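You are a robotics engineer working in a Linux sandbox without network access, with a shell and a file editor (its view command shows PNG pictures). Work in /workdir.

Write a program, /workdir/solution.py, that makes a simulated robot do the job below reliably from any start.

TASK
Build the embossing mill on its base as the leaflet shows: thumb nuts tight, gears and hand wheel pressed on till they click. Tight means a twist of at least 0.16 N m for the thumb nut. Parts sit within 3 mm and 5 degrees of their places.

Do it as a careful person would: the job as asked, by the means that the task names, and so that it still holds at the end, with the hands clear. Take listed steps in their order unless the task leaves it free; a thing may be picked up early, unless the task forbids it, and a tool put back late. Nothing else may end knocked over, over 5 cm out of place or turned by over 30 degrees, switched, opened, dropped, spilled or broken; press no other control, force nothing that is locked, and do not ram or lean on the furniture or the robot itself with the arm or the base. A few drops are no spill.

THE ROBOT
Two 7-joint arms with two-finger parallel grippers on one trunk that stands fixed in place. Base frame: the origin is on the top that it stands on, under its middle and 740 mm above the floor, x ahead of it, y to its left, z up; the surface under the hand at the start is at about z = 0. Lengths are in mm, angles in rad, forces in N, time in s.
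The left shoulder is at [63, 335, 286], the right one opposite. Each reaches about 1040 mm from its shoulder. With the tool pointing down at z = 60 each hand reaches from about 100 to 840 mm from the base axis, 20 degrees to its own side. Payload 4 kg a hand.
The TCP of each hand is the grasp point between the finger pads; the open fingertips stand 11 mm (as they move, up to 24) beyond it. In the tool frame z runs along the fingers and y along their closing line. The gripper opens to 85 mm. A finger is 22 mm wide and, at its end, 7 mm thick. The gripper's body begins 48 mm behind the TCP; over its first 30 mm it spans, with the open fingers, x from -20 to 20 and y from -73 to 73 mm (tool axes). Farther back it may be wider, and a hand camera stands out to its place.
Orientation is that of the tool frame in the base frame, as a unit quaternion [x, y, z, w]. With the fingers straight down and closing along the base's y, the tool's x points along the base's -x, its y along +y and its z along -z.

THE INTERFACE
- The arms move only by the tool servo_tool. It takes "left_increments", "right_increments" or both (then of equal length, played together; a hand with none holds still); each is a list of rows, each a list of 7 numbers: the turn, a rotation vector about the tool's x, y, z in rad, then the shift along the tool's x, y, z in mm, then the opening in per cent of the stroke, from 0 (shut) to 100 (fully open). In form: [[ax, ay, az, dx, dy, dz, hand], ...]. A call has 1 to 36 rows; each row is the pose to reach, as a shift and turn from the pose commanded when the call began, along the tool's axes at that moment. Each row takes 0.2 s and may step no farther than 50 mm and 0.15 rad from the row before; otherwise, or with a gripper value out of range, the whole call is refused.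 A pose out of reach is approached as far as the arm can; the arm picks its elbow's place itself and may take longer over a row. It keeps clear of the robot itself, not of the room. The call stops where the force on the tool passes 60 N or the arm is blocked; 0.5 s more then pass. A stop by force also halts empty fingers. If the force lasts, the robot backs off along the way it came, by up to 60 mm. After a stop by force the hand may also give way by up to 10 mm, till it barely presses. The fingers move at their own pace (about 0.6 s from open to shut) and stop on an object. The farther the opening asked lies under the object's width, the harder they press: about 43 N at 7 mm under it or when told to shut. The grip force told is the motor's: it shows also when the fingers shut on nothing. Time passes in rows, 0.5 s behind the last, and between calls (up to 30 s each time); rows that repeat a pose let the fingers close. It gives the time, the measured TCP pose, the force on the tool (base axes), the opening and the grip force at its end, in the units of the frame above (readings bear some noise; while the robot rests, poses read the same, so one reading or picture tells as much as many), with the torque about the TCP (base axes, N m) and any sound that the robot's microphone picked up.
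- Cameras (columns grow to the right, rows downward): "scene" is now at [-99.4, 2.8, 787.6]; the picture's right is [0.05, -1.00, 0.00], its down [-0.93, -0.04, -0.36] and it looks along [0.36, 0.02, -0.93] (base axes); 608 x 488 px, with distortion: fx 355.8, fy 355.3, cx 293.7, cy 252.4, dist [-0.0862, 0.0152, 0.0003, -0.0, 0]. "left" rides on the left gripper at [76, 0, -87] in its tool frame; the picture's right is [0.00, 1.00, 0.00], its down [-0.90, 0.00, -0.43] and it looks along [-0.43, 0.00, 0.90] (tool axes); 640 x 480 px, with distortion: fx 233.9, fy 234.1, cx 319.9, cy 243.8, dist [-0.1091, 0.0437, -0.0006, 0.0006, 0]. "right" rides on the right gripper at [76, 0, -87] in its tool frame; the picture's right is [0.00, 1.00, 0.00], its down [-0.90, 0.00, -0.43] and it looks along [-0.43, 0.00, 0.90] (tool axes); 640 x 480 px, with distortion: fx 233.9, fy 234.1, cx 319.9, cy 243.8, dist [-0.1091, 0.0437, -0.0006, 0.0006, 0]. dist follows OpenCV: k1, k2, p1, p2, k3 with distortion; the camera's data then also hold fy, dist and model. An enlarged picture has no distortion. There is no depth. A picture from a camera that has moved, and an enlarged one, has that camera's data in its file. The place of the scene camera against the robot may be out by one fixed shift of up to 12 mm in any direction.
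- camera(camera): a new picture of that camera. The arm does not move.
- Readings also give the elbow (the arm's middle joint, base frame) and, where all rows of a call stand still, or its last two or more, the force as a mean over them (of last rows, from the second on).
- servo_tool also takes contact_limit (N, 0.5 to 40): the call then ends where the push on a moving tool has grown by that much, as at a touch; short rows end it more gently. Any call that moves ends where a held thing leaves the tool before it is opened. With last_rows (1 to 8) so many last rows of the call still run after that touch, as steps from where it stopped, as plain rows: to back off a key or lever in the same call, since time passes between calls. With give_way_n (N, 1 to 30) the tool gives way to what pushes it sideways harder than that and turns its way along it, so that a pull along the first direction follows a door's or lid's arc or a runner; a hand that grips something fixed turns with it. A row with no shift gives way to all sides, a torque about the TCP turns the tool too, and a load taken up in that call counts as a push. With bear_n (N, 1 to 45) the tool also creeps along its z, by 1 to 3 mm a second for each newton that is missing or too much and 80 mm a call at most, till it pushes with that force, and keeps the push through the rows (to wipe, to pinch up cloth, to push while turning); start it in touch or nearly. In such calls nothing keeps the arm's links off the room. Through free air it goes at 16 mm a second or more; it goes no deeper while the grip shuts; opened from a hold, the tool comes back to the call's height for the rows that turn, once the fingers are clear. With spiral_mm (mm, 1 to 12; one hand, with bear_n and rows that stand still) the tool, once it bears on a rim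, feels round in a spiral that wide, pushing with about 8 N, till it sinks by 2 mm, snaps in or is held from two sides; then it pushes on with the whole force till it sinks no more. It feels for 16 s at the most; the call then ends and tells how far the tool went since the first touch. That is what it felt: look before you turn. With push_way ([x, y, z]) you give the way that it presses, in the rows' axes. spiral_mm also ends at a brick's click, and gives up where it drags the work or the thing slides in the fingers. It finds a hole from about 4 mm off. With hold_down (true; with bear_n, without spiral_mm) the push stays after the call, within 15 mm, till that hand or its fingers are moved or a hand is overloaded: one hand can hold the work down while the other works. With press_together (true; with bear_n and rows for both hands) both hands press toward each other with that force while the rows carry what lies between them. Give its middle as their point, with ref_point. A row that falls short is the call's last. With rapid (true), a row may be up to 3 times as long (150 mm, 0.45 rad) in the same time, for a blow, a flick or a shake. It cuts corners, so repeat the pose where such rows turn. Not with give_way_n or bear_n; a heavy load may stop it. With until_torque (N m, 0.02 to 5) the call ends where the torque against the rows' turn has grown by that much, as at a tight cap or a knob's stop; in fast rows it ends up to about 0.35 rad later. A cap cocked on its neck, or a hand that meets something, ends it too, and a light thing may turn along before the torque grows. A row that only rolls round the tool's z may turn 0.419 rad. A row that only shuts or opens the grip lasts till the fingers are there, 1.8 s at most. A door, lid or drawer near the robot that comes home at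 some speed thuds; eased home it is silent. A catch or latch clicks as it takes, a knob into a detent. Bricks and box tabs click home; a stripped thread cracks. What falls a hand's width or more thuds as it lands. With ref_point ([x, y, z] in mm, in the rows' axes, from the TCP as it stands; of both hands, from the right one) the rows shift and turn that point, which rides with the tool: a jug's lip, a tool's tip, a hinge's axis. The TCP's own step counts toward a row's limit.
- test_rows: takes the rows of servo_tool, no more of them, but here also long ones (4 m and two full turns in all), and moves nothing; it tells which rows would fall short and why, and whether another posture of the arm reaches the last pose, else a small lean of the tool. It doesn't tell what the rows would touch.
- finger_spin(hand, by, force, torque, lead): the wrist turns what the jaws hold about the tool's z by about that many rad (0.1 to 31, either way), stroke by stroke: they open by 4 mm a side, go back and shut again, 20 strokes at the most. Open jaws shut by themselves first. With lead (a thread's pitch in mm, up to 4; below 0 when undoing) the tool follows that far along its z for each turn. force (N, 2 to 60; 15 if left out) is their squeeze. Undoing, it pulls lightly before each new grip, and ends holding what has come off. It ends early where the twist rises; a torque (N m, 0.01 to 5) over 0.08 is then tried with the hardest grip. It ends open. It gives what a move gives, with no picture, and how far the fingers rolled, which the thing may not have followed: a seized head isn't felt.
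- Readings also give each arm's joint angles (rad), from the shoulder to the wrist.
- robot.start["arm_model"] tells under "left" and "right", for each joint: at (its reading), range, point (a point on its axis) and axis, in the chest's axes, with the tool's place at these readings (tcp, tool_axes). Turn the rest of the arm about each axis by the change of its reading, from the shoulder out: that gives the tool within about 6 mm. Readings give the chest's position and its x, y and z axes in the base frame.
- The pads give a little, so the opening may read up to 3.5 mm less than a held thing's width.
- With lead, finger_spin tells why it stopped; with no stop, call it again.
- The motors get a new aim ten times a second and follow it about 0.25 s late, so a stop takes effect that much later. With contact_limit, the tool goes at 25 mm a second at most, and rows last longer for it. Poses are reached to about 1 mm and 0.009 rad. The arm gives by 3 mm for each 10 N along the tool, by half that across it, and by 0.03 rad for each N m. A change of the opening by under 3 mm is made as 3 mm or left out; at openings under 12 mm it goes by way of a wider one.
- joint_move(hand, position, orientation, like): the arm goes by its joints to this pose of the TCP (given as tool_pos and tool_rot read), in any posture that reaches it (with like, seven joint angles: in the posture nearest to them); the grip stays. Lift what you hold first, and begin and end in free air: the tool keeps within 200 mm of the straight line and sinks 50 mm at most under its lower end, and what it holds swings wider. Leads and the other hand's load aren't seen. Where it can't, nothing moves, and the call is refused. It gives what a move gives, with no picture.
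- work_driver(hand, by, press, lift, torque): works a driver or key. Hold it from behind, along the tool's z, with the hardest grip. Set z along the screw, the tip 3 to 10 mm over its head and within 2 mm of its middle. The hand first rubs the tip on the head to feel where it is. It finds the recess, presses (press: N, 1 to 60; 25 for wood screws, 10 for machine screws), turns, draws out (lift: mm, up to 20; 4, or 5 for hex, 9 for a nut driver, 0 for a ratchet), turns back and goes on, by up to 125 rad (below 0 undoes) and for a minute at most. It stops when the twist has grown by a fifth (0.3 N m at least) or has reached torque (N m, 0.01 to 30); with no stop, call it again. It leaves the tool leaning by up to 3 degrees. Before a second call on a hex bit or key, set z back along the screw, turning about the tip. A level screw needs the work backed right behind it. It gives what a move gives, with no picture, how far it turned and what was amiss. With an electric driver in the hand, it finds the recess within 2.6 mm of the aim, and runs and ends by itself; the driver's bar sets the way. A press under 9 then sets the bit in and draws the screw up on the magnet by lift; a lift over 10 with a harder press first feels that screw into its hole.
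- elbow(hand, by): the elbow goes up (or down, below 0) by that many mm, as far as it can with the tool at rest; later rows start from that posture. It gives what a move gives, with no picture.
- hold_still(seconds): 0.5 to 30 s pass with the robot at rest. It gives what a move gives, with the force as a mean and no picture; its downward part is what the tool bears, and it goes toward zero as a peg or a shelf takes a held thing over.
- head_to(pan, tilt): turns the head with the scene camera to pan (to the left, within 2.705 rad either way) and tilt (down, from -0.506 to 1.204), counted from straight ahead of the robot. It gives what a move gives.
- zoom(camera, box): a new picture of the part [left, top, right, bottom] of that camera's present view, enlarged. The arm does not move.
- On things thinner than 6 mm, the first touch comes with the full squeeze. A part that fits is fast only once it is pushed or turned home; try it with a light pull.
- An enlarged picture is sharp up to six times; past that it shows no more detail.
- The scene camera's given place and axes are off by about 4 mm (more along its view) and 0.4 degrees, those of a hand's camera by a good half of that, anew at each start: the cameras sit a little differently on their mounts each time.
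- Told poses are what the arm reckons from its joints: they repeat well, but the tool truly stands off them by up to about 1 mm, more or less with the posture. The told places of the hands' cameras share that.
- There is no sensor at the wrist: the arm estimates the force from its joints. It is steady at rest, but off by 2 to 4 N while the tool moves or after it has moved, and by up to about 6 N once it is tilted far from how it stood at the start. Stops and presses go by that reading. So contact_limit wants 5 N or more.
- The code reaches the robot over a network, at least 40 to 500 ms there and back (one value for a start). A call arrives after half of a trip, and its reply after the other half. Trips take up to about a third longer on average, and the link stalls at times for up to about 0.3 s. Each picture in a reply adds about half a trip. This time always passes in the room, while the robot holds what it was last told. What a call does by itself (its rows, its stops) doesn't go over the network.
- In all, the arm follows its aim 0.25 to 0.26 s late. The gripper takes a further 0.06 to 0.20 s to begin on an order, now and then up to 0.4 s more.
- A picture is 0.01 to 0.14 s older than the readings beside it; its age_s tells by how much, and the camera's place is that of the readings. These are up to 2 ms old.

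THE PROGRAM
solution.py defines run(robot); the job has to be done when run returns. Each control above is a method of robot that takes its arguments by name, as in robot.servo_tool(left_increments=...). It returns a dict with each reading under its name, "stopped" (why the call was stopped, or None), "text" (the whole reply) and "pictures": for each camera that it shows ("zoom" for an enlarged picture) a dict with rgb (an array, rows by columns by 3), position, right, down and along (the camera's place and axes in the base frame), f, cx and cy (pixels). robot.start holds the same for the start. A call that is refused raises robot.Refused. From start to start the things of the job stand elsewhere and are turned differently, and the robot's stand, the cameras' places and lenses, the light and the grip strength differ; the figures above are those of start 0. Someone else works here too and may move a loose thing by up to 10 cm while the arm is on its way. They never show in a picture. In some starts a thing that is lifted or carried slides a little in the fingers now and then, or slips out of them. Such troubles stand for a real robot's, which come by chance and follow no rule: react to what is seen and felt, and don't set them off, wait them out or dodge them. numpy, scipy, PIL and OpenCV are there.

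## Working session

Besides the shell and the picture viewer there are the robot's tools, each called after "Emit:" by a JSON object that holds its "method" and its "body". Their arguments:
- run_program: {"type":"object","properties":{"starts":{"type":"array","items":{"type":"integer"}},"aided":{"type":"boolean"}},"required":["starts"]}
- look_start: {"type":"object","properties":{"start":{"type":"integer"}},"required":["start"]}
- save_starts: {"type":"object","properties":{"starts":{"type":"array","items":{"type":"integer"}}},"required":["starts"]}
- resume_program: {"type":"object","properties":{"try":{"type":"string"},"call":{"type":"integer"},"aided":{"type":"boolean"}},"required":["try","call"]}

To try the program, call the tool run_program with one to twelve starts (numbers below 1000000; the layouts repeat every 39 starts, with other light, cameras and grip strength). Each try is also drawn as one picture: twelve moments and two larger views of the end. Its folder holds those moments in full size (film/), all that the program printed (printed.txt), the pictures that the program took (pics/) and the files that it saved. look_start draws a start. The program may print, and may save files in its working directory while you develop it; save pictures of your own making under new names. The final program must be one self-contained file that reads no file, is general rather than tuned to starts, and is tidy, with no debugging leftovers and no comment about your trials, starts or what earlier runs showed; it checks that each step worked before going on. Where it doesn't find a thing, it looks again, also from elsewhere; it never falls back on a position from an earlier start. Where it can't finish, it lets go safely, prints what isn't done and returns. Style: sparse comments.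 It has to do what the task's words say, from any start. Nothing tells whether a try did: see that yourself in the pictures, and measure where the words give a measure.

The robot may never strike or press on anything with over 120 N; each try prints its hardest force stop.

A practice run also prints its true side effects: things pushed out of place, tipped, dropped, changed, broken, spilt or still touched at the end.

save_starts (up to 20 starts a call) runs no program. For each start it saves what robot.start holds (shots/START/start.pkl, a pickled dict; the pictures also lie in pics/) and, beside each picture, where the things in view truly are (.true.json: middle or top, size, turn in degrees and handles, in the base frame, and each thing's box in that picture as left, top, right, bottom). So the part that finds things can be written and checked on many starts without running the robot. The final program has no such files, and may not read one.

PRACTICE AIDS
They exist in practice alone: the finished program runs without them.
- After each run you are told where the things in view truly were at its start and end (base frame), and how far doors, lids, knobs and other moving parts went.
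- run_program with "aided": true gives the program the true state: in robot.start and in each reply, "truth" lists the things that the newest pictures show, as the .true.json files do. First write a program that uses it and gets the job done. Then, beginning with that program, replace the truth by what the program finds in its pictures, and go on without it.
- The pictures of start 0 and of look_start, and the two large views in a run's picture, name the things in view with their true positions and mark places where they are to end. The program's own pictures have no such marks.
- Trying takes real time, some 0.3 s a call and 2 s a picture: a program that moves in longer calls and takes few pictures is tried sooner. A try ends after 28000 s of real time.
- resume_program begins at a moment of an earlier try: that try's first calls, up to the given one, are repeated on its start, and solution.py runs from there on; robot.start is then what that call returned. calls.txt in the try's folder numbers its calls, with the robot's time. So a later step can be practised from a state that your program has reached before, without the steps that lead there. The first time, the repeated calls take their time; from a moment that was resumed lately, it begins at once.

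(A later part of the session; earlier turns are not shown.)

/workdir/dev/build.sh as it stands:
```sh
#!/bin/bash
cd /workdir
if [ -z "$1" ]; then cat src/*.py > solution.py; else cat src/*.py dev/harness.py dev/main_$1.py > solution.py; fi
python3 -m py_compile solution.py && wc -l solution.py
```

```bash
cd /workdir && cat src/30_parts.py src/60_world.py
```

```text
# ---------------------------------------------------------------- the kit
# Mill frame: origin under the middle of the base, x along the feed, y along the rollers, the gears at -y.

PLATE, POST_TOP, PEG_TOP, LOWER_AXIS, UPPER_AXIS, TOOTH = 14.0, 144.0, 34.0, 54.0, 94.0, 2 * pi / 22
THREAD, PITCH, TWIST, CRADLE_HEIGHT = 8.0, 1.25, 0.24, 6.0
POSTS = [(x, y) for y in (70, -70) for x in (30, -30)]
TRIANGLE = np.array([[0, -94, PLATE], [8, -85, PLATE], [-8, -85, PLATE]])
HALF_TURN = [np.eye(4), turn(Z * pi)]


def rolls(axis, n):
    return [turn(axis * 2 * pi * k / n) for k in range(n)]


class Pinch:
    """Two opposite faces, or lines, that the pads can take: their middle, closing axis, width and extent."""

    def __init__(self, middle, axis, width, half, pose=np.eye(4)):
        grid = np.stack(np.meshgrid(*[spaced(-h, h, 1.5) for h in half]), -1).reshape(-1, 3)
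        self.points, self.axis, self.width = carry(pose, grid + middle), pose[:3, :3] @ axis, width


def box_pinches(solid):
    return [Pinch(solid.mid, axis, 2 * solid.half @ axis, solid.half * (1 - axis)) for axis in np.eye(3) if solid.half @ axis < 36]


def disc_pinches(radius, z, flat, collar=0.0):
    across = [Pinch(Z * np.mean(z), Y, 2 * radius, (flat, 0, np.ptp(z) / 2), T) for T in rolls(Z, 24)[:12]]
    return across + [Pinch(Z * (np.mean(z) - collar / 2), Z, np.ptp(z) + collar, (0.7 * radius, 0.7 * radius, 0))]


class Kind:
    """A sort of part. twins: turns that leave it as good on its seat; rests: how it can lie: the usual way,
    a quarter turn from it, the others; span: the turn after which it looks the same lying the usual way;
    entry: its way out of the seat until it is free; drop: how far above the seat it may be let go;
    bare: how far the fingertips should stay above its underside; levels: the heights it lies at, the usual one first."""

    def __init__(self, name, colour, shape, pinches=(), twins=HALF_TURN, rests=(), span=pi, entry=0.0, drop=0.0, trim='steel',
                 lookalikes=HALF_TURN[:1], bare=1.5, levels=(0,), mark=None):
        self.name, self.colour, self.trim, self.shape, self.pinches = name, colour, trim, shape, pinches
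        self.twins, self.span, self.entry, self.drop, self.lookalikes, self.bare = twins, span, entry, drop, lookalikes, bare
        self.round, self.detail, self.levels, self.mark, self.rests = len(twins) > 20, shape, levels, mark, []
        for vector in [0 * Z, *rests]:
            T = turn(vector) @ shift(-shape.mid)
            self.rests.append(shift(0, 0, -carry(T, shape.corners)[:, 2].min()) @ T)

    def rest_of(self, pose):
        return int(np.argmax([max((rest @ T)[2, :3] @ pose[2, :3] for T in self.twins) for rest in self.rests]))

    def righted(self, pose):
        """A roller looks the same however it is rolled, so its pose is told with z upward."""
        return pose @ turn(Y * np.arctan2(pose[2, 0], pose[2, 2])) if self.shape.solids[0].axis == 1 else pose

    def laid(self, rest):
        """The poses in this rest that differ by more than a turn about the vertical."""
        return list({tuple(np.round((self.rests[rest] @ T)[2, :3], 2) + 0): self.rests[rest] @ T for T in self.twins}.values())

    def height(self, pose):
        return max(carry(pose, s.corners())[:, 2].max() for s in self.shape.solids if s.painted)


class Groove:
    """What tells a bar's top from its other faces."""
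    axis = Z

    def __init__(self, body, cuts, lips):
        self.shape = Shape([Solid(*zip(body.lo, body.hi), edged=False)], cuts, lips)
        self.mistakes = np.array([shift(body.mid) @ T @ shift(-body.mid) for T in rolls(X, 4 if np.ptp(body.half[1:]) < 3 else 2)])

    def shown(self, view, pose):
        """Above zero where its edges show, below where they are missing."""
        *_, clear, offset, scale = find_edges(view, self.shape, pose, 1.5)
        sideways = norm(np.cross(pose[:3, 0], unit(pose[:3, 3] - view.eye)))
        return (np.sqrt(clear) * np.exp(-(offset / max(scale, 1.3)) ** 2) - 0.52).sum() * min(sideways / 0.5, scale / 2, 1) ** 2


class Stub:
    """What tells a roller's ends apart."""
    axis, mistakes = Y, np.array(HALF_TURN)

    def __init__(self, end):
        self.end, self.body, self.stubless = end, Shape([axle(16.3, 59)]), Shape([axle(16.3, 59), axle(6, 83)])

    def shown(self, view, pose):
        """Above zero where its place has the journal's colour, below where it has that of the background."""
        eye, along, colours = carry(inv(pose), view.eye), spaced(85, self.end + 1, 1.5), []
        for ys, offsets, rest in ((along, (-2, 0, 2), self.stubless), (along, (-12, -9, 9, 12), self.stubless), (range(67, 82), (-3, 0, 3), self.body)):
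            points = (np.outer(ys, -Y)[:, None] + np.outer(offsets, unit(np.cross(Y, eye)))).reshape(-1, 3)
            points = carry(pose, points[~rest.hides(1.5 * points - 0.5 * eye, eye, 0.5)])
            points = points[view.shows(points)]
            if len(points) < 4:
                return 0.0
            colours.append(np.median(shades(view.sample(view.project(points)[None])[0]), 0) / (0.5, 0.04, 0.04))
        stub, beside, journal = colours
        return norm(stub - beside) - norm(stub - journal)


def bar(name, colour, height, grooves, flips, **more):
    body = Solid(42, 10, (0, height))
    cuts = [rod(4.7, (0, height), x) for x in (-30, 30)] + [axle(6.3, 10, z) for z in grooves]
    lips = [segment((x, -10, z), (x, 10, z), 2, 1.5) for x in (-6.3, 6.3) for z in grooves]
    twins = HALF_TURN + [shift(0, 0, height) @ turn(X * pi) @ T for T in HALF_TURN if flips]
    rests = [Y * pi / 2, X * pi / 2] + [X * pi] * (not flips)
    return Kind(name, colour, Shape([body], cuts, lips), box_pinches(body), twins, rests, mark=None if flips else Groove(body, cuts[2:], lips), **more)


def roller(name, colour, end, **more):
    ends = [axle(6, (59, 83), painted=False), axle(6, (-83, -59), painted=False), axle(4.5, (-end, -83), painted=False)]
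    leans = [turn(Y * a) for a in (0, 0.17, -0.17, 0.34, -0.34)]
    pinches = [Pinch(0 * X, X, 31.2, (0, 45, 0), T) for T in leans]
    return Kind(name, colour, Shape([axle(16.3, 59)] + ends), pinches, leans, span=2 * pi, lookalikes=HALF_TURN,
                levels=(CRADLE_HEIGHT - 0.6, -0.6), mark=Stub(end), **more)


def gear(name, colour, entry):
    angles = (np.arange(22)[:, None] * TOOTH + [-0.09, -0.035, 0.035, 0.09]).ravel()
    rim = np.tile([18, 21.5, 21.5, 18], 22)[:, None] * np.c_[np.cos(angles), np.sin(angles), 0 * angles]
    shape = Shape([rod(21.3, (0, 12), edged=False)], [rod(4.9, (0, 12))], [polygon(rim + Z * z, 2) for z in (0, 12)])
    return Kind(name, colour, shape, disc_pinches(20.2, (0, 12), 4.5), rolls(Z, 22), [X * pi / 2], TOOTH, entry, lookalikes=rolls(Z, 44)[:2])


def base_shape():
    solids = [Solid(79.6, 94.6, (0, PLATE))]
    for x, y in POSTS:
        a, b = np.sign([x, y])
        solids += [rod(4, (PLATE, POST_TOP - 2), x, y, painted=False), rod(2.9, (POST_TOP - 2, POST_TOP), x, y, painted=False),
                   rod(4, (PLATE, PEG_TOP - 3), 50 * a, 36 * b, painted=False), rod(5, (PLATE, 16), 68 * a, 83 * b, painted=False)]
    return Shape(solids, step=3)


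TABLE_TOP, TABLE_FOOT, HANDLE = Solid(27, 57, (48, 55)), Solid(14, 48, (0, 24)), Solid(8, 25, (8, 32), painted=False)
BASE = Kind('base', 'plate', base_shape())
LEAFLET = Shape([Solid((-8, 25), 211, (0, 297), edged=False), Solid((25, 110), 150, (50, 200), edged=False)])
FEED_TABLE = Kind('feed table', 'grey', Shape([TABLE_TOP, Solid(6, 48, (24, 48)), TABLE_FOOT], step=3),
                  [box_pinches(TABLE_TOP)[0], box_pinches(TABLE_FOOT)[0], Pinch(27.5 * Z, Z, 55, (14, 28, 0))],
                  rests=[X * np.arctan(48 / 9), Y * np.arctan(48 / 13), X * pi], entry=PEG_TOP - PLATE, drop=2)
FEED_TABLE.detail = Shape([TABLE_TOP], lines=[segment((-22, y, 55), (22, y, 55), 7) for y in range(-50, 51, 10)], step=2.5)
CHEEK = bar('side cheek', 'green', 40, [40], False, entry=POST_TOP - PLATE, drop=8)
WHITE_BEARING = bar('white bearing', 'white', 40, [0, 40], True, entry=POST_TOP - 54, drop=4)
BLACK_BEARING = bar('black bearing', 'black', 18, [0], False, entry=POST_TOP - 94, drop=12)
PAD = bar('pressure pad', 'red', 8, [], True, entry=POST_TOP - 112, drop=4)
PLAIN_ROLLER = roller('plain roller', 'steel', 113, entry=22, drop=22)
PATTERNED_ROLLER = roller('patterned roller', 'brass', 95, entry=16, drop=3)
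BRIDGE = Kind('top bridge', 'green', Shape([Solid(42, 82, (0, 8)), HANDLE], [rod(4.7, (0, 8), x, y) for x, y in POSTS], step=3),
              box_pinches(HANDLE)[:1], entry=POST_TOP - 120, drop=2, trim='black')
NUT = Kind('thumb nut', 'brass', Shape([rod(12.8, (6, 18)), rod(8.2, (0, 6))], [rod(4.35, (0, 18))]),
           disc_pinches(12.8, (6, 18), 2, 6), rolls(Z, 24), [X * pi / 2, X * pi], span=0.01, entry=POST_TOP - 128, bare=4.5)
YELLOW_GEAR, BLUE_GEAR = gear('yellow gear', 'yellow', 12), gear('blue gear', 'blue', 30)
WHEEL = Kind('hand wheel', 'pink', Shape([rod(28, (4, 18)), rod(9, (0, 4)), rod(3.7, (18, 24), 19, edged=False, painted=False),
                                          rod(6.8, (24, 40), 19, painted=False)], [rod(4.9, (0, 18))]),
             disc_pinches(28, (4, 18), 3), rolls(Z, 24), [Y * pi / 2, Y * (pi + 0.5)], span=2 * pi, entry=18, trim='black')


def on_shaft(y, z):
    return shift(0, y, z) @ turn(X * pi / 2)


STEPS = [
    (FEED_TABLE, [shift(x, 0, PLATE) for x in (50, -50)]),
    (CHEEK, [shift(0, y, PLATE) for y in (70, -70)]),
    (PLAIN_ROLLER, [shift(0, 0, LOWER_AXIS)]),
    (WHITE_BEARING, [shift(0, y, 54) for y in (70, -70)]),
    (PATTERNED_ROLLER, [shift(0, 0, UPPER_AXIS)]),
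    (BLACK_BEARING, [shift(0, y, 94) for y in (70, -70)]),
    (PAD, [shift(0, y, 112) for y in (70, -70)]),
    (BRIDGE, [shift(0, 0, 120)]),
    (NUT, [shift(x, y, 128) for x, y in POSTS]),
    (YELLOW_GEAR, [on_shaft(-83, UPPER_AXIS) @ turn(Z * TOOTH / 2)]),
    (BLUE_GEAR, [on_shaft(-83, LOWER_AXIS)]),
    (WHEEL, [on_shaft(-95, LOWER_AXIS)]),
]
CRADLE = Shape([Solid(54, 52, (0, CRADLE_HEIGHT), edged=False)] +
               [Solid((x - 4, x + 4), (y - 6, y + 6), (0, 9), edged=False) for x in (-52, -20, 20, 52) for y in (-40, 40)])


# ---------------------------------------------------------------- what stands where

WELL_SEEN = 1.15


class Thing:
    def __init__(self, kind, pose, eye=None):
        self.kind, self.pose, self.eye = kind, pose, eye
        self.seat, self.score, self.sure = None, 0.0, 5.0

    @property
    def body(self):
        return self.kind.shape, self.pose

    @property
    def middle(self):
        return carry(self.pose, self.kind.shape.mid)

    @property
    def points(self):
        return carry(self.pose, self.kind.shape.skin)

    def surround(self, scale):
        return self.middle + scale * (carry(self.pose, self.kind.shape.corners) - self.middle)

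    def overlap(self, bodies):
        return -distances(np.vstack([self.points, self.middle]), bodies, 1).min()

    def pierced_by(self, bodies):
        return any(distances(carry(pose, shape.solids[0].skin(6)), [self.body], 1).min() < -5 for shape, pose in bodies)

    def same_as(self, other):
        return np.abs(distances(self.points[::7], [other.body], 9)).mean() < 1.5

    def in_line_with(self, other):
        """The share of this thing's picture that the other one covers, in front of it or behind."""
        beyond = self.eye + 2 * (self.points[::5] - self.eye)
        return other.kind.shape.hides(carry(inv(other.pose), beyond), carry(inv(other.pose), self.eye), 0).mean()

    def orient(self, views, earlier, upset=True):
        """Of the poses that look alike but for the part's mark, takes the one in which that shows, and showed earlier."""
        mark = self.kind.mark
        poses = [T for T in self.pose @ mark.mistakes if upset or not self.kind.rest_of(T)] if mark else []
        if len(poses) > 1:
            votes = [sum(mark.shown(view, T) for view in views) +
                     sum(t.sure for t in earlier if (T[:3, :3] @ mark.axis) @ t.pose[:3, :3] @ mark.axis > 0.7) for T in poses]
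            votes[0] += 0.2
            self.pose, self.sure = poses[int(np.argmax(votes))], min(np.ptp(sorted(votes)[-2:]), 6)


def lying(views, kind, pose, spread, others=()):
    """The pose of a thing on the bench, moved onto its edges."""
    reaches = [r for r in (6, 4, 2.5) if r <= spread] + [2, 1.5, 1, 0.7]
    return fit_pose(views, kind.shape, pose, [spread, spread, 0.6, 0.003, 0.003, 0.15], reaches, others=others)


def leaning(views, kind, pose):
    """The same for a thing that may be tilted or propped up."""
    pose = fit_pose(views, kind.shape, pose, [3, 3, 4, 0.1, 0.1, 0.1], [5, 4, 3, 2.5, 2, 1.5, 1, 0.7])
    sunk = -carry(pose, kind.shape.corners)[:, 2].min()
    return lying(views, kind, shift(0, 0, sunk) @ pose, 2) if sunk > 2 else pose


def base_in(view, guess):
    """The base's pose by one view alone, and how well it fits; the search widens while that is poor."""
    found = []
    for radius, count in ((0, 1), (7, 4), (14, 8), (22, 12)):
        for T in rolls(Z, count):
            pose = fit_pose([view], BASE.shape, guess @ shift(radius * T[:3, 0]), [10, 10, 4, 0.008, 0.008, 0.02], [9, 7, 5, 4, 3, 2, 1.5, 1, 0.6])
            found.append((edge_score(view, BASE.shape, pose)[0], pose))
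        score, pose = max(found, key=lambda f: f[0])
        if radius and score > 0.55:
            break
    return score, pose


def hand_eye(views, mill):
    """The correction of the camera's seat and the base's pose that bring the views to agree, if three of them do."""
    start = shift(*mill[:2, 3], 0) @ turn(Z * rotvec(mill)[2])
    sigma = np.array([12, 12, 0.4, 0.001, 0.001, 0.03, 3, 3, 4, 0.006, 0.006, 0.006])

    def expected(view, x):
        return view.told @ inv(nudge(x[6:])) @ inv(view.told) @ start @ nudge(x[:6])

    def miss(view, pose, x):
        local, change = carry(inv(view.told) @ pose, 40 * Z), inv(view.told) @ pose @ inv(expected(view, x)) @ view.told
        return np.r_[(carry(change, local) - local) / (0.6, 0.6, 0.8), rotvec(change) / 0.002]

    seen = [(view, *base_in(view, start)) for view in views]
    good = [(view, pose) for view, score, pose in seen if score > max(0.45, 0.8 * max(s[1] for s in seen))]
    x = sigma * least_squares(lambda u: np.concatenate([u] + [miss(*g, u * sigma) for g in good]), 0 * sigma, loss='soft_l1', f_scale=2).x
    if sum(np.abs(miss(*g, x)).max() < 4 for g in good) >= 3:
        return nudge(x[6:]), start @ nudge(x[:6])


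class World:
    def __init__(self, pan):
        self.mast, self.room, self.furniture, self.things, self.memory, self.upset = mast(pan), [], [], [], [], set()
        self.mill, self.bench = np.eye(4), np.array([[0, -420], [580, 420]])

    def over_bench(self, points, margin=0.0):
        local = carry(inv(self.mill), points)[..., :2]
        return ((local > self.bench[0] + margin) & (local < self.bench[1] - margin)).all(-1)

    @property
    def loose(self):
        return [t for t in self.things if t.seat is None]

    @property
    def built(self):
        return [(BASE.shape, self.mill)] + [t.body for t in self.things if t.seat is not None]

    @property
    def fixed(self):
        return self.furniture + self.mast[:1] + self.built

    def spots(self, step, margin):
        return carry(self.mill, [(x, y, 10) for x in spaced(*self.bench[:, 0] + (margin, -margin), step)
                                 for y in spaced(*self.bench[:, 1] + (margin, -margin), step)])

    def known(self, kind):
        return [t for t in self.loose if t.kind is kind]

    def forget(self, thing):
        self.things = [t for t in self.things if t is not thing]

    def open_seats(self, kind):
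        return [seat for seat in dict(STEPS)[kind] if not any(t.seat is seat for t in self.things)]

    def wanted(self, kind):
        return len(self.open_seats(kind))

    def nest(self, thing):
        """The open seat that a loose thing is clearly seen to have got onto, and which way round."""
        kind = thing.kind
        for seat, twin in itertools.product(self.open_seats(kind), kind.twins) if thing.score > 0.75 else ():
            offset = inv(self.mill @ seat) @ thing.pose @ inv(twin)
            if norm(offset[:2, 3]) < 6 and -8 < offset[2, 3] < 3 + kind.entry * bool(kind.shape.cuts) and norm(rotvec(offset)) < 0.2:
                return seat, twin

    def obstacles(self, but=None):
        return self.room + self.mast + self.furniture + [(BASE.shape, self.mill)] + [t.body for t in self.things if t is not but]

    def base_shown(self, view):
        colours = Colours(view, self.over_bench)
        found = []
        for _, pose in colours.matches(BASE, np.eye(4), 300 * X, 500)[:4]:
            pose = fit_pose([view], BASE.shape, pose, [8, 8, 8, 0.005, 0.005, 0.1], [8, 6, 4, 3, 2])
            found.append((colours.score(BASE, pose)[0] + 2 * edge_score(view, BASE.shape, pose)[0], pose))
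        score, pose = max(found, key=lambda f: f[0], default=(0, None))
        return pose if score > 1.7 else None

    def face_triangle(self, views):
        patch = (TRIANGLE + TRIANGLE.mean(0)) / 2
        redness = [max(shades(v.sample(v.project(carry(self.mill @ T, patch))[None]))[..., 1].mean() for v in views) for T in HALF_TURN]
        self.mill = self.mill @ HALF_TURN[int(np.argmax(redness))]

    def find_room(self, view):
        """The bench's edges, the walls behind it and beside the gears, and the leaflet that leans behind the mill."""
        self.bench = np.array([[-500, -900], [700, 900]])
        known = Colours(view, self.over_bench).free(0)
        bare = Colours(view, functools.partial(self.over_bench, margin=330)).fits['bench'] * known
        blue = cv2.erode(np.uint8(bare > 0.8), np.ones((3, 3), np.uint8))
        _, labels, stats, _ = cv2.connectedComponentsWithStats(blue)
        rows, columns = np.nonzero(np.isin(labels, 1 + np.flatnonzero(stats[1:, 4] > 0.15 * stats[1:, 4].max())))
        spots = carry(inv(self.mill), view.ground(np.c_[columns, rows], self.mill[2, 3]))[:, :2]
        (front, right), (back, left) = np.percentile(spots, [0.15, 99.85], axis=0) + [[-5], [5]]
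        # Glare can bleach the end that no wall shades.
        self.set_room(np.array([[front, right], [back, max(left, -right - 10)]]))
        rim = np.array([(0, y, 0) for y in spaced(-205, 205, 10)] + [(0, y, z) for y in (-210, 210) for z in spaced(5, 125, 6)])
        out = np.where(rim[:, 2:] == 0, -Z, np.sign(rim[:, 1:2]) * Y)
        bare += 0.5 * (1 - known)

        def contrast(T):
            pixels = np.float32(view.project(carry(T, [rim + 6 * out, rim - 6 * out])))
            return np.subtract(*cv2.remap(bare, pixels, None, cv2.INTER_LINEAR).mean(1))

        places = [self.mill @ shift(x, y, 0) @ turn(Y * pi / 6) for x in range(200, 320, 4) for y in range(-160, 161, 4)]
        self.furniture = [(LEAFLET, max(places, key=contrast))]

    def set_room(self, bench):
        self.bench = (front, right), (back, left) = bench
        walls = [((back, back + 500), 2000, 2000), (2000, (right - 500, right), 2000)]
        next_bench = [((200, back), (left + 40, 2000), (0, 290)), ((front, back), (left + 20, 2000), (0, 60))]
        self.room = [(block(*bounds), self.mill) for bounds in walls + next_bench]

    def guesses(self, colours, kind, near, reach):
        """Poses worth a closer fit."""
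        return [pose for pose in self.placings(colours, kind, near, reach) if norm((carry(pose, kind.shape.mid) - near)[:2]) < reach
                and np.greater(colours.score(kind, pose), (0.15, 0.3)).all()]

    def placings(self, colours, kind, near, reach):
        """Where the part's colour shows, and where it was before; a kind that has been upset may lie any way up."""
        ways = None if kind in self.upset else 1
        for rest, level in itertools.product(kind.rests[:ways], kind.levels[:ways]):
            for _, pose in colours.matches(kind, shift(0, 0, level) @ rest, near, reach)[:self.wanted(kind) + 2]:
                middle = shift(carry(pose, kind.shape.mid))
                yield from [middle @ T @ inv(middle) @ pose for T in HALF_TURN] if kind.rest_of(rest) else [pose @ T for T in kind.lookalikes]
        for thing in self.known(kind):
            errors = np.array(kind.levels) - carry(thing.pose, kind.shape.corners)[:, 2].min()
            yield from (shift(0, 0, min(errors, key=abs) * (np.abs(errors).min() < 3)) @ thing.pose @ T for T in kind.lookalikes)

    def appraise(self, colours, views, kind, pose):
        """The thing at this pose, if it is clear enough; less will do where more than one viewpoint agrees."""
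        thing = Thing(kind, kind.righted(pose), views[0].eye)
        earlier = [t for t in self.memory if t.kind is kind and norm(t.middle - thing.middle) < 0.35 * kind.shape.radius]
        thing.orient(views, earlier[-1:], kind in self.upset)
        pose = thing.pose
        (colour, share), edges = colours.score(kind, pose), np.mean([edge_score(view, *thing.body)[0] for view in views])
        lowest, upended = thing.points[:, 2].min(), kind.rest_of(pose) > 0
        flat = max((rest @ T)[2, :3] @ pose[2, :3] for rest in kind.rests for T in kind.twins) > 0.9998 and lowest < kind.levels[0] + 4
        thing.score = (colour + edges) * min(1, 0.4 + 0.7 * share) - 0.12 * (not flat) / len(views) - 0.03 * upended + 0.05 * min(lowest + 1, 0)
        if min(colour, edges) < 0.3 or lowest < -4 or (thing.overlap(self.fixed) > 4.4 or thing.pierced_by(self.built)) and not self.nest(thing):
            return None
        if len(views) > 1:
            return thing if edges > 0.42 else None
        if any(thing.same_as(t) and norm(t.eye - thing.eye) > 30 for t in self.known(kind)):
            return thing if thing.score > 0.7 else None
        return thing if thing.score > (1.1 if upended or not flat else 0.85) and lowest < kind.levels[0] + 4 else None

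    def candidates(self, colours, near, reach):
        views = [colours.view]
        for kind in (k for k, _ in STEPS if self.wanted(k)):
            for guess in self.guesses(colours, kind, near, reach):
                pose = lying(views, kind, guess, 4)
                yield self.appraise(colours, views, kind, pose)
                if kind in self.upset and reach < 300:
                    yield self.appraise(colours, views, kind, leaning(views, kind, pose))

    def accept(self, found, stale):
        """Takes in the best of the things that were found, as far as they go together."""
        seen = []
        for thing in sorted(filter(None, found), key=lambda t: -t.score):
            room = sum(t.kind is thing.kind for t in seen) < self.wanted(thing.kind)
            if room and thing.overlap([t.body for t in seen]) < 3 and all(thing.in_line_with(t) < 0.6 for t in seen):
                seen.append(thing)
        keep = [t for t in self.things if t.seat is not None or (t not in stale and t.overlap([s.body for s in seen]) < 3)]
        self.things, self.memory = keep + seen, self.memory + seen
        return seen

    def update(self, views, near, reach):
        """Takes in the loose things that the views show within reach of a place."""
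        found, stale = [], []
        for view in views:
            colours = Colours(view, functools.partial(self.over_bench, margin=8))
            found += self.candidates(colours, near, reach)
            stale += [t for t in self.loose if norm((t.middle - near)[:2]) < reach - 10 and colours.score(t.kind, t.pose)[1] > 0.7]
        return self.accept(found, stale)

    def nested(self, colours, views, kind, near, reach):
        """Parts of a kind that have fallen onto a seat of theirs."""
        for seat, height, T in itertools.product(self.open_seats(kind), (0, 6), kind.lookalikes):
            pose = self.mill @ seat @ shift(0, 0, height) @ T
            thing = norm((pose[:3, 3] - near)[:2]) < reach and self.appraise(colours, views, kind, leaning(views, kind, pose))
            if thing and self.nest(thing):
                thing.score += 0.4
                yield thing

    def trace(self, views, kind, near, reach):
        """Takes in the things of a kind, however they lean or perch, from views that were taken side by side."""
        view, colours = views[0], Colours(views[0], self.over_bench)
        clear = [t for t in self.loose if t.kind is not kind and t.score > WELL_SEEN]
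        others = [t.body for t in clear] + self.fixed + view.blockers
        points, pixels = relief(views)
        coloured = cv2.dilate(colours.fits[kind.colour], np.ones((5, 5)))[pixels[:, 1], pixels[:, 0]] > 0.5
        points = points[coloured & (points[:, 2] > 5) & self.over_bench(points)]
        points = points[distances(points, others, 4) > 3.5]
        guesses = self.guesses(colours, kind, near, reach)
        starts = [shift(unit(view.eye - pose[:3, 3]) * 8) @ pose for pose in guesses]
        for cluster, middle in itertools.islice(clusters(points, kind.shape.radius), self.wanted(kind) + 2):
            tried = []
            for pose in wrap(kind.shape, cluster, middle - 5 * Z):
                thing = Thing(kind, pose)
                if len(tried) < 8 and thing.points[:, 2].min() > -7 and not any(map(thing.same_as, tried)) and thing.overlap(others) < 9:
                    tried.append(thing)
            starts += [t.pose @ T for t in tried for T in kind.lookalikes[:1 if kind.round else 2]]
        poses = [lying(views, kind, pose, 4) for pose in guesses] + [leaning(views, kind, pose) for pose in starts]
        found = [t for t in (self.appraise(colours, views, kind, pose) for pose in poses) if t and t.overlap(others) < 6]
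        found = [t for t in found if t.score > WELL_SEEN or all(t.in_line_with(other) < 0.6 for other in clear)]
        found += self.nested(colours, views, kind, near, reach)
        return self.accept(found, [t for t in self.known(kind) if any(t.in_line_with(other) > 0.3 for other in found)])
```

```bash
cd /workdir && echo "dict(drop=0, cap=500, tcap=2500, total=9000)" > dev/cfg.txt && dev/build.sh steps && cp -r src/* bak/src_043/ && python3 -m pyflakes src/00_head.py 2>/dev/null | head -3; cat dev/hook.py | head -40
```

```text
2500 solution.py
# practice only: lets go of the part at a random point of some carries, to exercise the recovery
_proceed = Arm.proceed; _play = Arm.play; _RNG = np.random.default_rng(int(time.time() * 1000) % 2**31 + os.getpid())
def _proceed2(arm, poses, after):
    cfg = _CMD.get('cfg', {})
    if arm.load is not None and len(poses) > 3 and _CMD['drops'] < 1 and _CMD['step'] in cfg.get('dropsteps', range(21)) and _RNG.random() < cfg.get('drop', 0):
        _CMD['drops'] += 1
        k = 1 + int(_RNG.random() ** cfg.get('early', 1.5) * (len(poses) - 3))
        if not _proceed(arm, poses[:k], poses[k:] + after): return False
        steps = [inv(arm.tool) @ T for T in poses[k:k + 2]]
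        rows = [np.r_[rotvec(T), T[:3, 3], min(arm.gap + 14, 85) / 0.85] for T in steps]
        arm.link('servo_tool', **{f'{arm.side}_increments': rows + rows[-1:] * 2})
        log('PRINT', f'DROP {k}/{len(poses)}', carry(inv(arm.world.mill) @ arm.tool @ arm.held, arm.load.kind.shape.mid).round())
        return _play(arm, [], contact_limit=40)
    r = _proceed(arm, poses, after)
    if not r: log('PRINT', 'REPLAN', round(float(arm.chain.clearance(arm.q, arm.obstacles()))))
    return r
Arm.proceed = _proceed2
def _play2(arm, poses, *a, **o):
    poses = list(poses); q = arm.chain.follow(arm.q, poses)[0, -1] if len(poses) > 1 else None
    r = _play(arm, poses, *a, **o)
    if q is not None and r:
        off = norm(np.subtract(*arm.chain.fk(np.nan_to_num([q, arm.q]))[1][:, 3])); c = float(arm.chain.clearance(arm.q, arm.obstacles(), 0))
        if off > 25 or c < 5: log('PRINT' if c < 5 else '', 'ELBOW', f'off {off:.0f} in {len(poses)} rows, clear {c:.0f}', arm.q)
    return r
Arm.play = _play2
```

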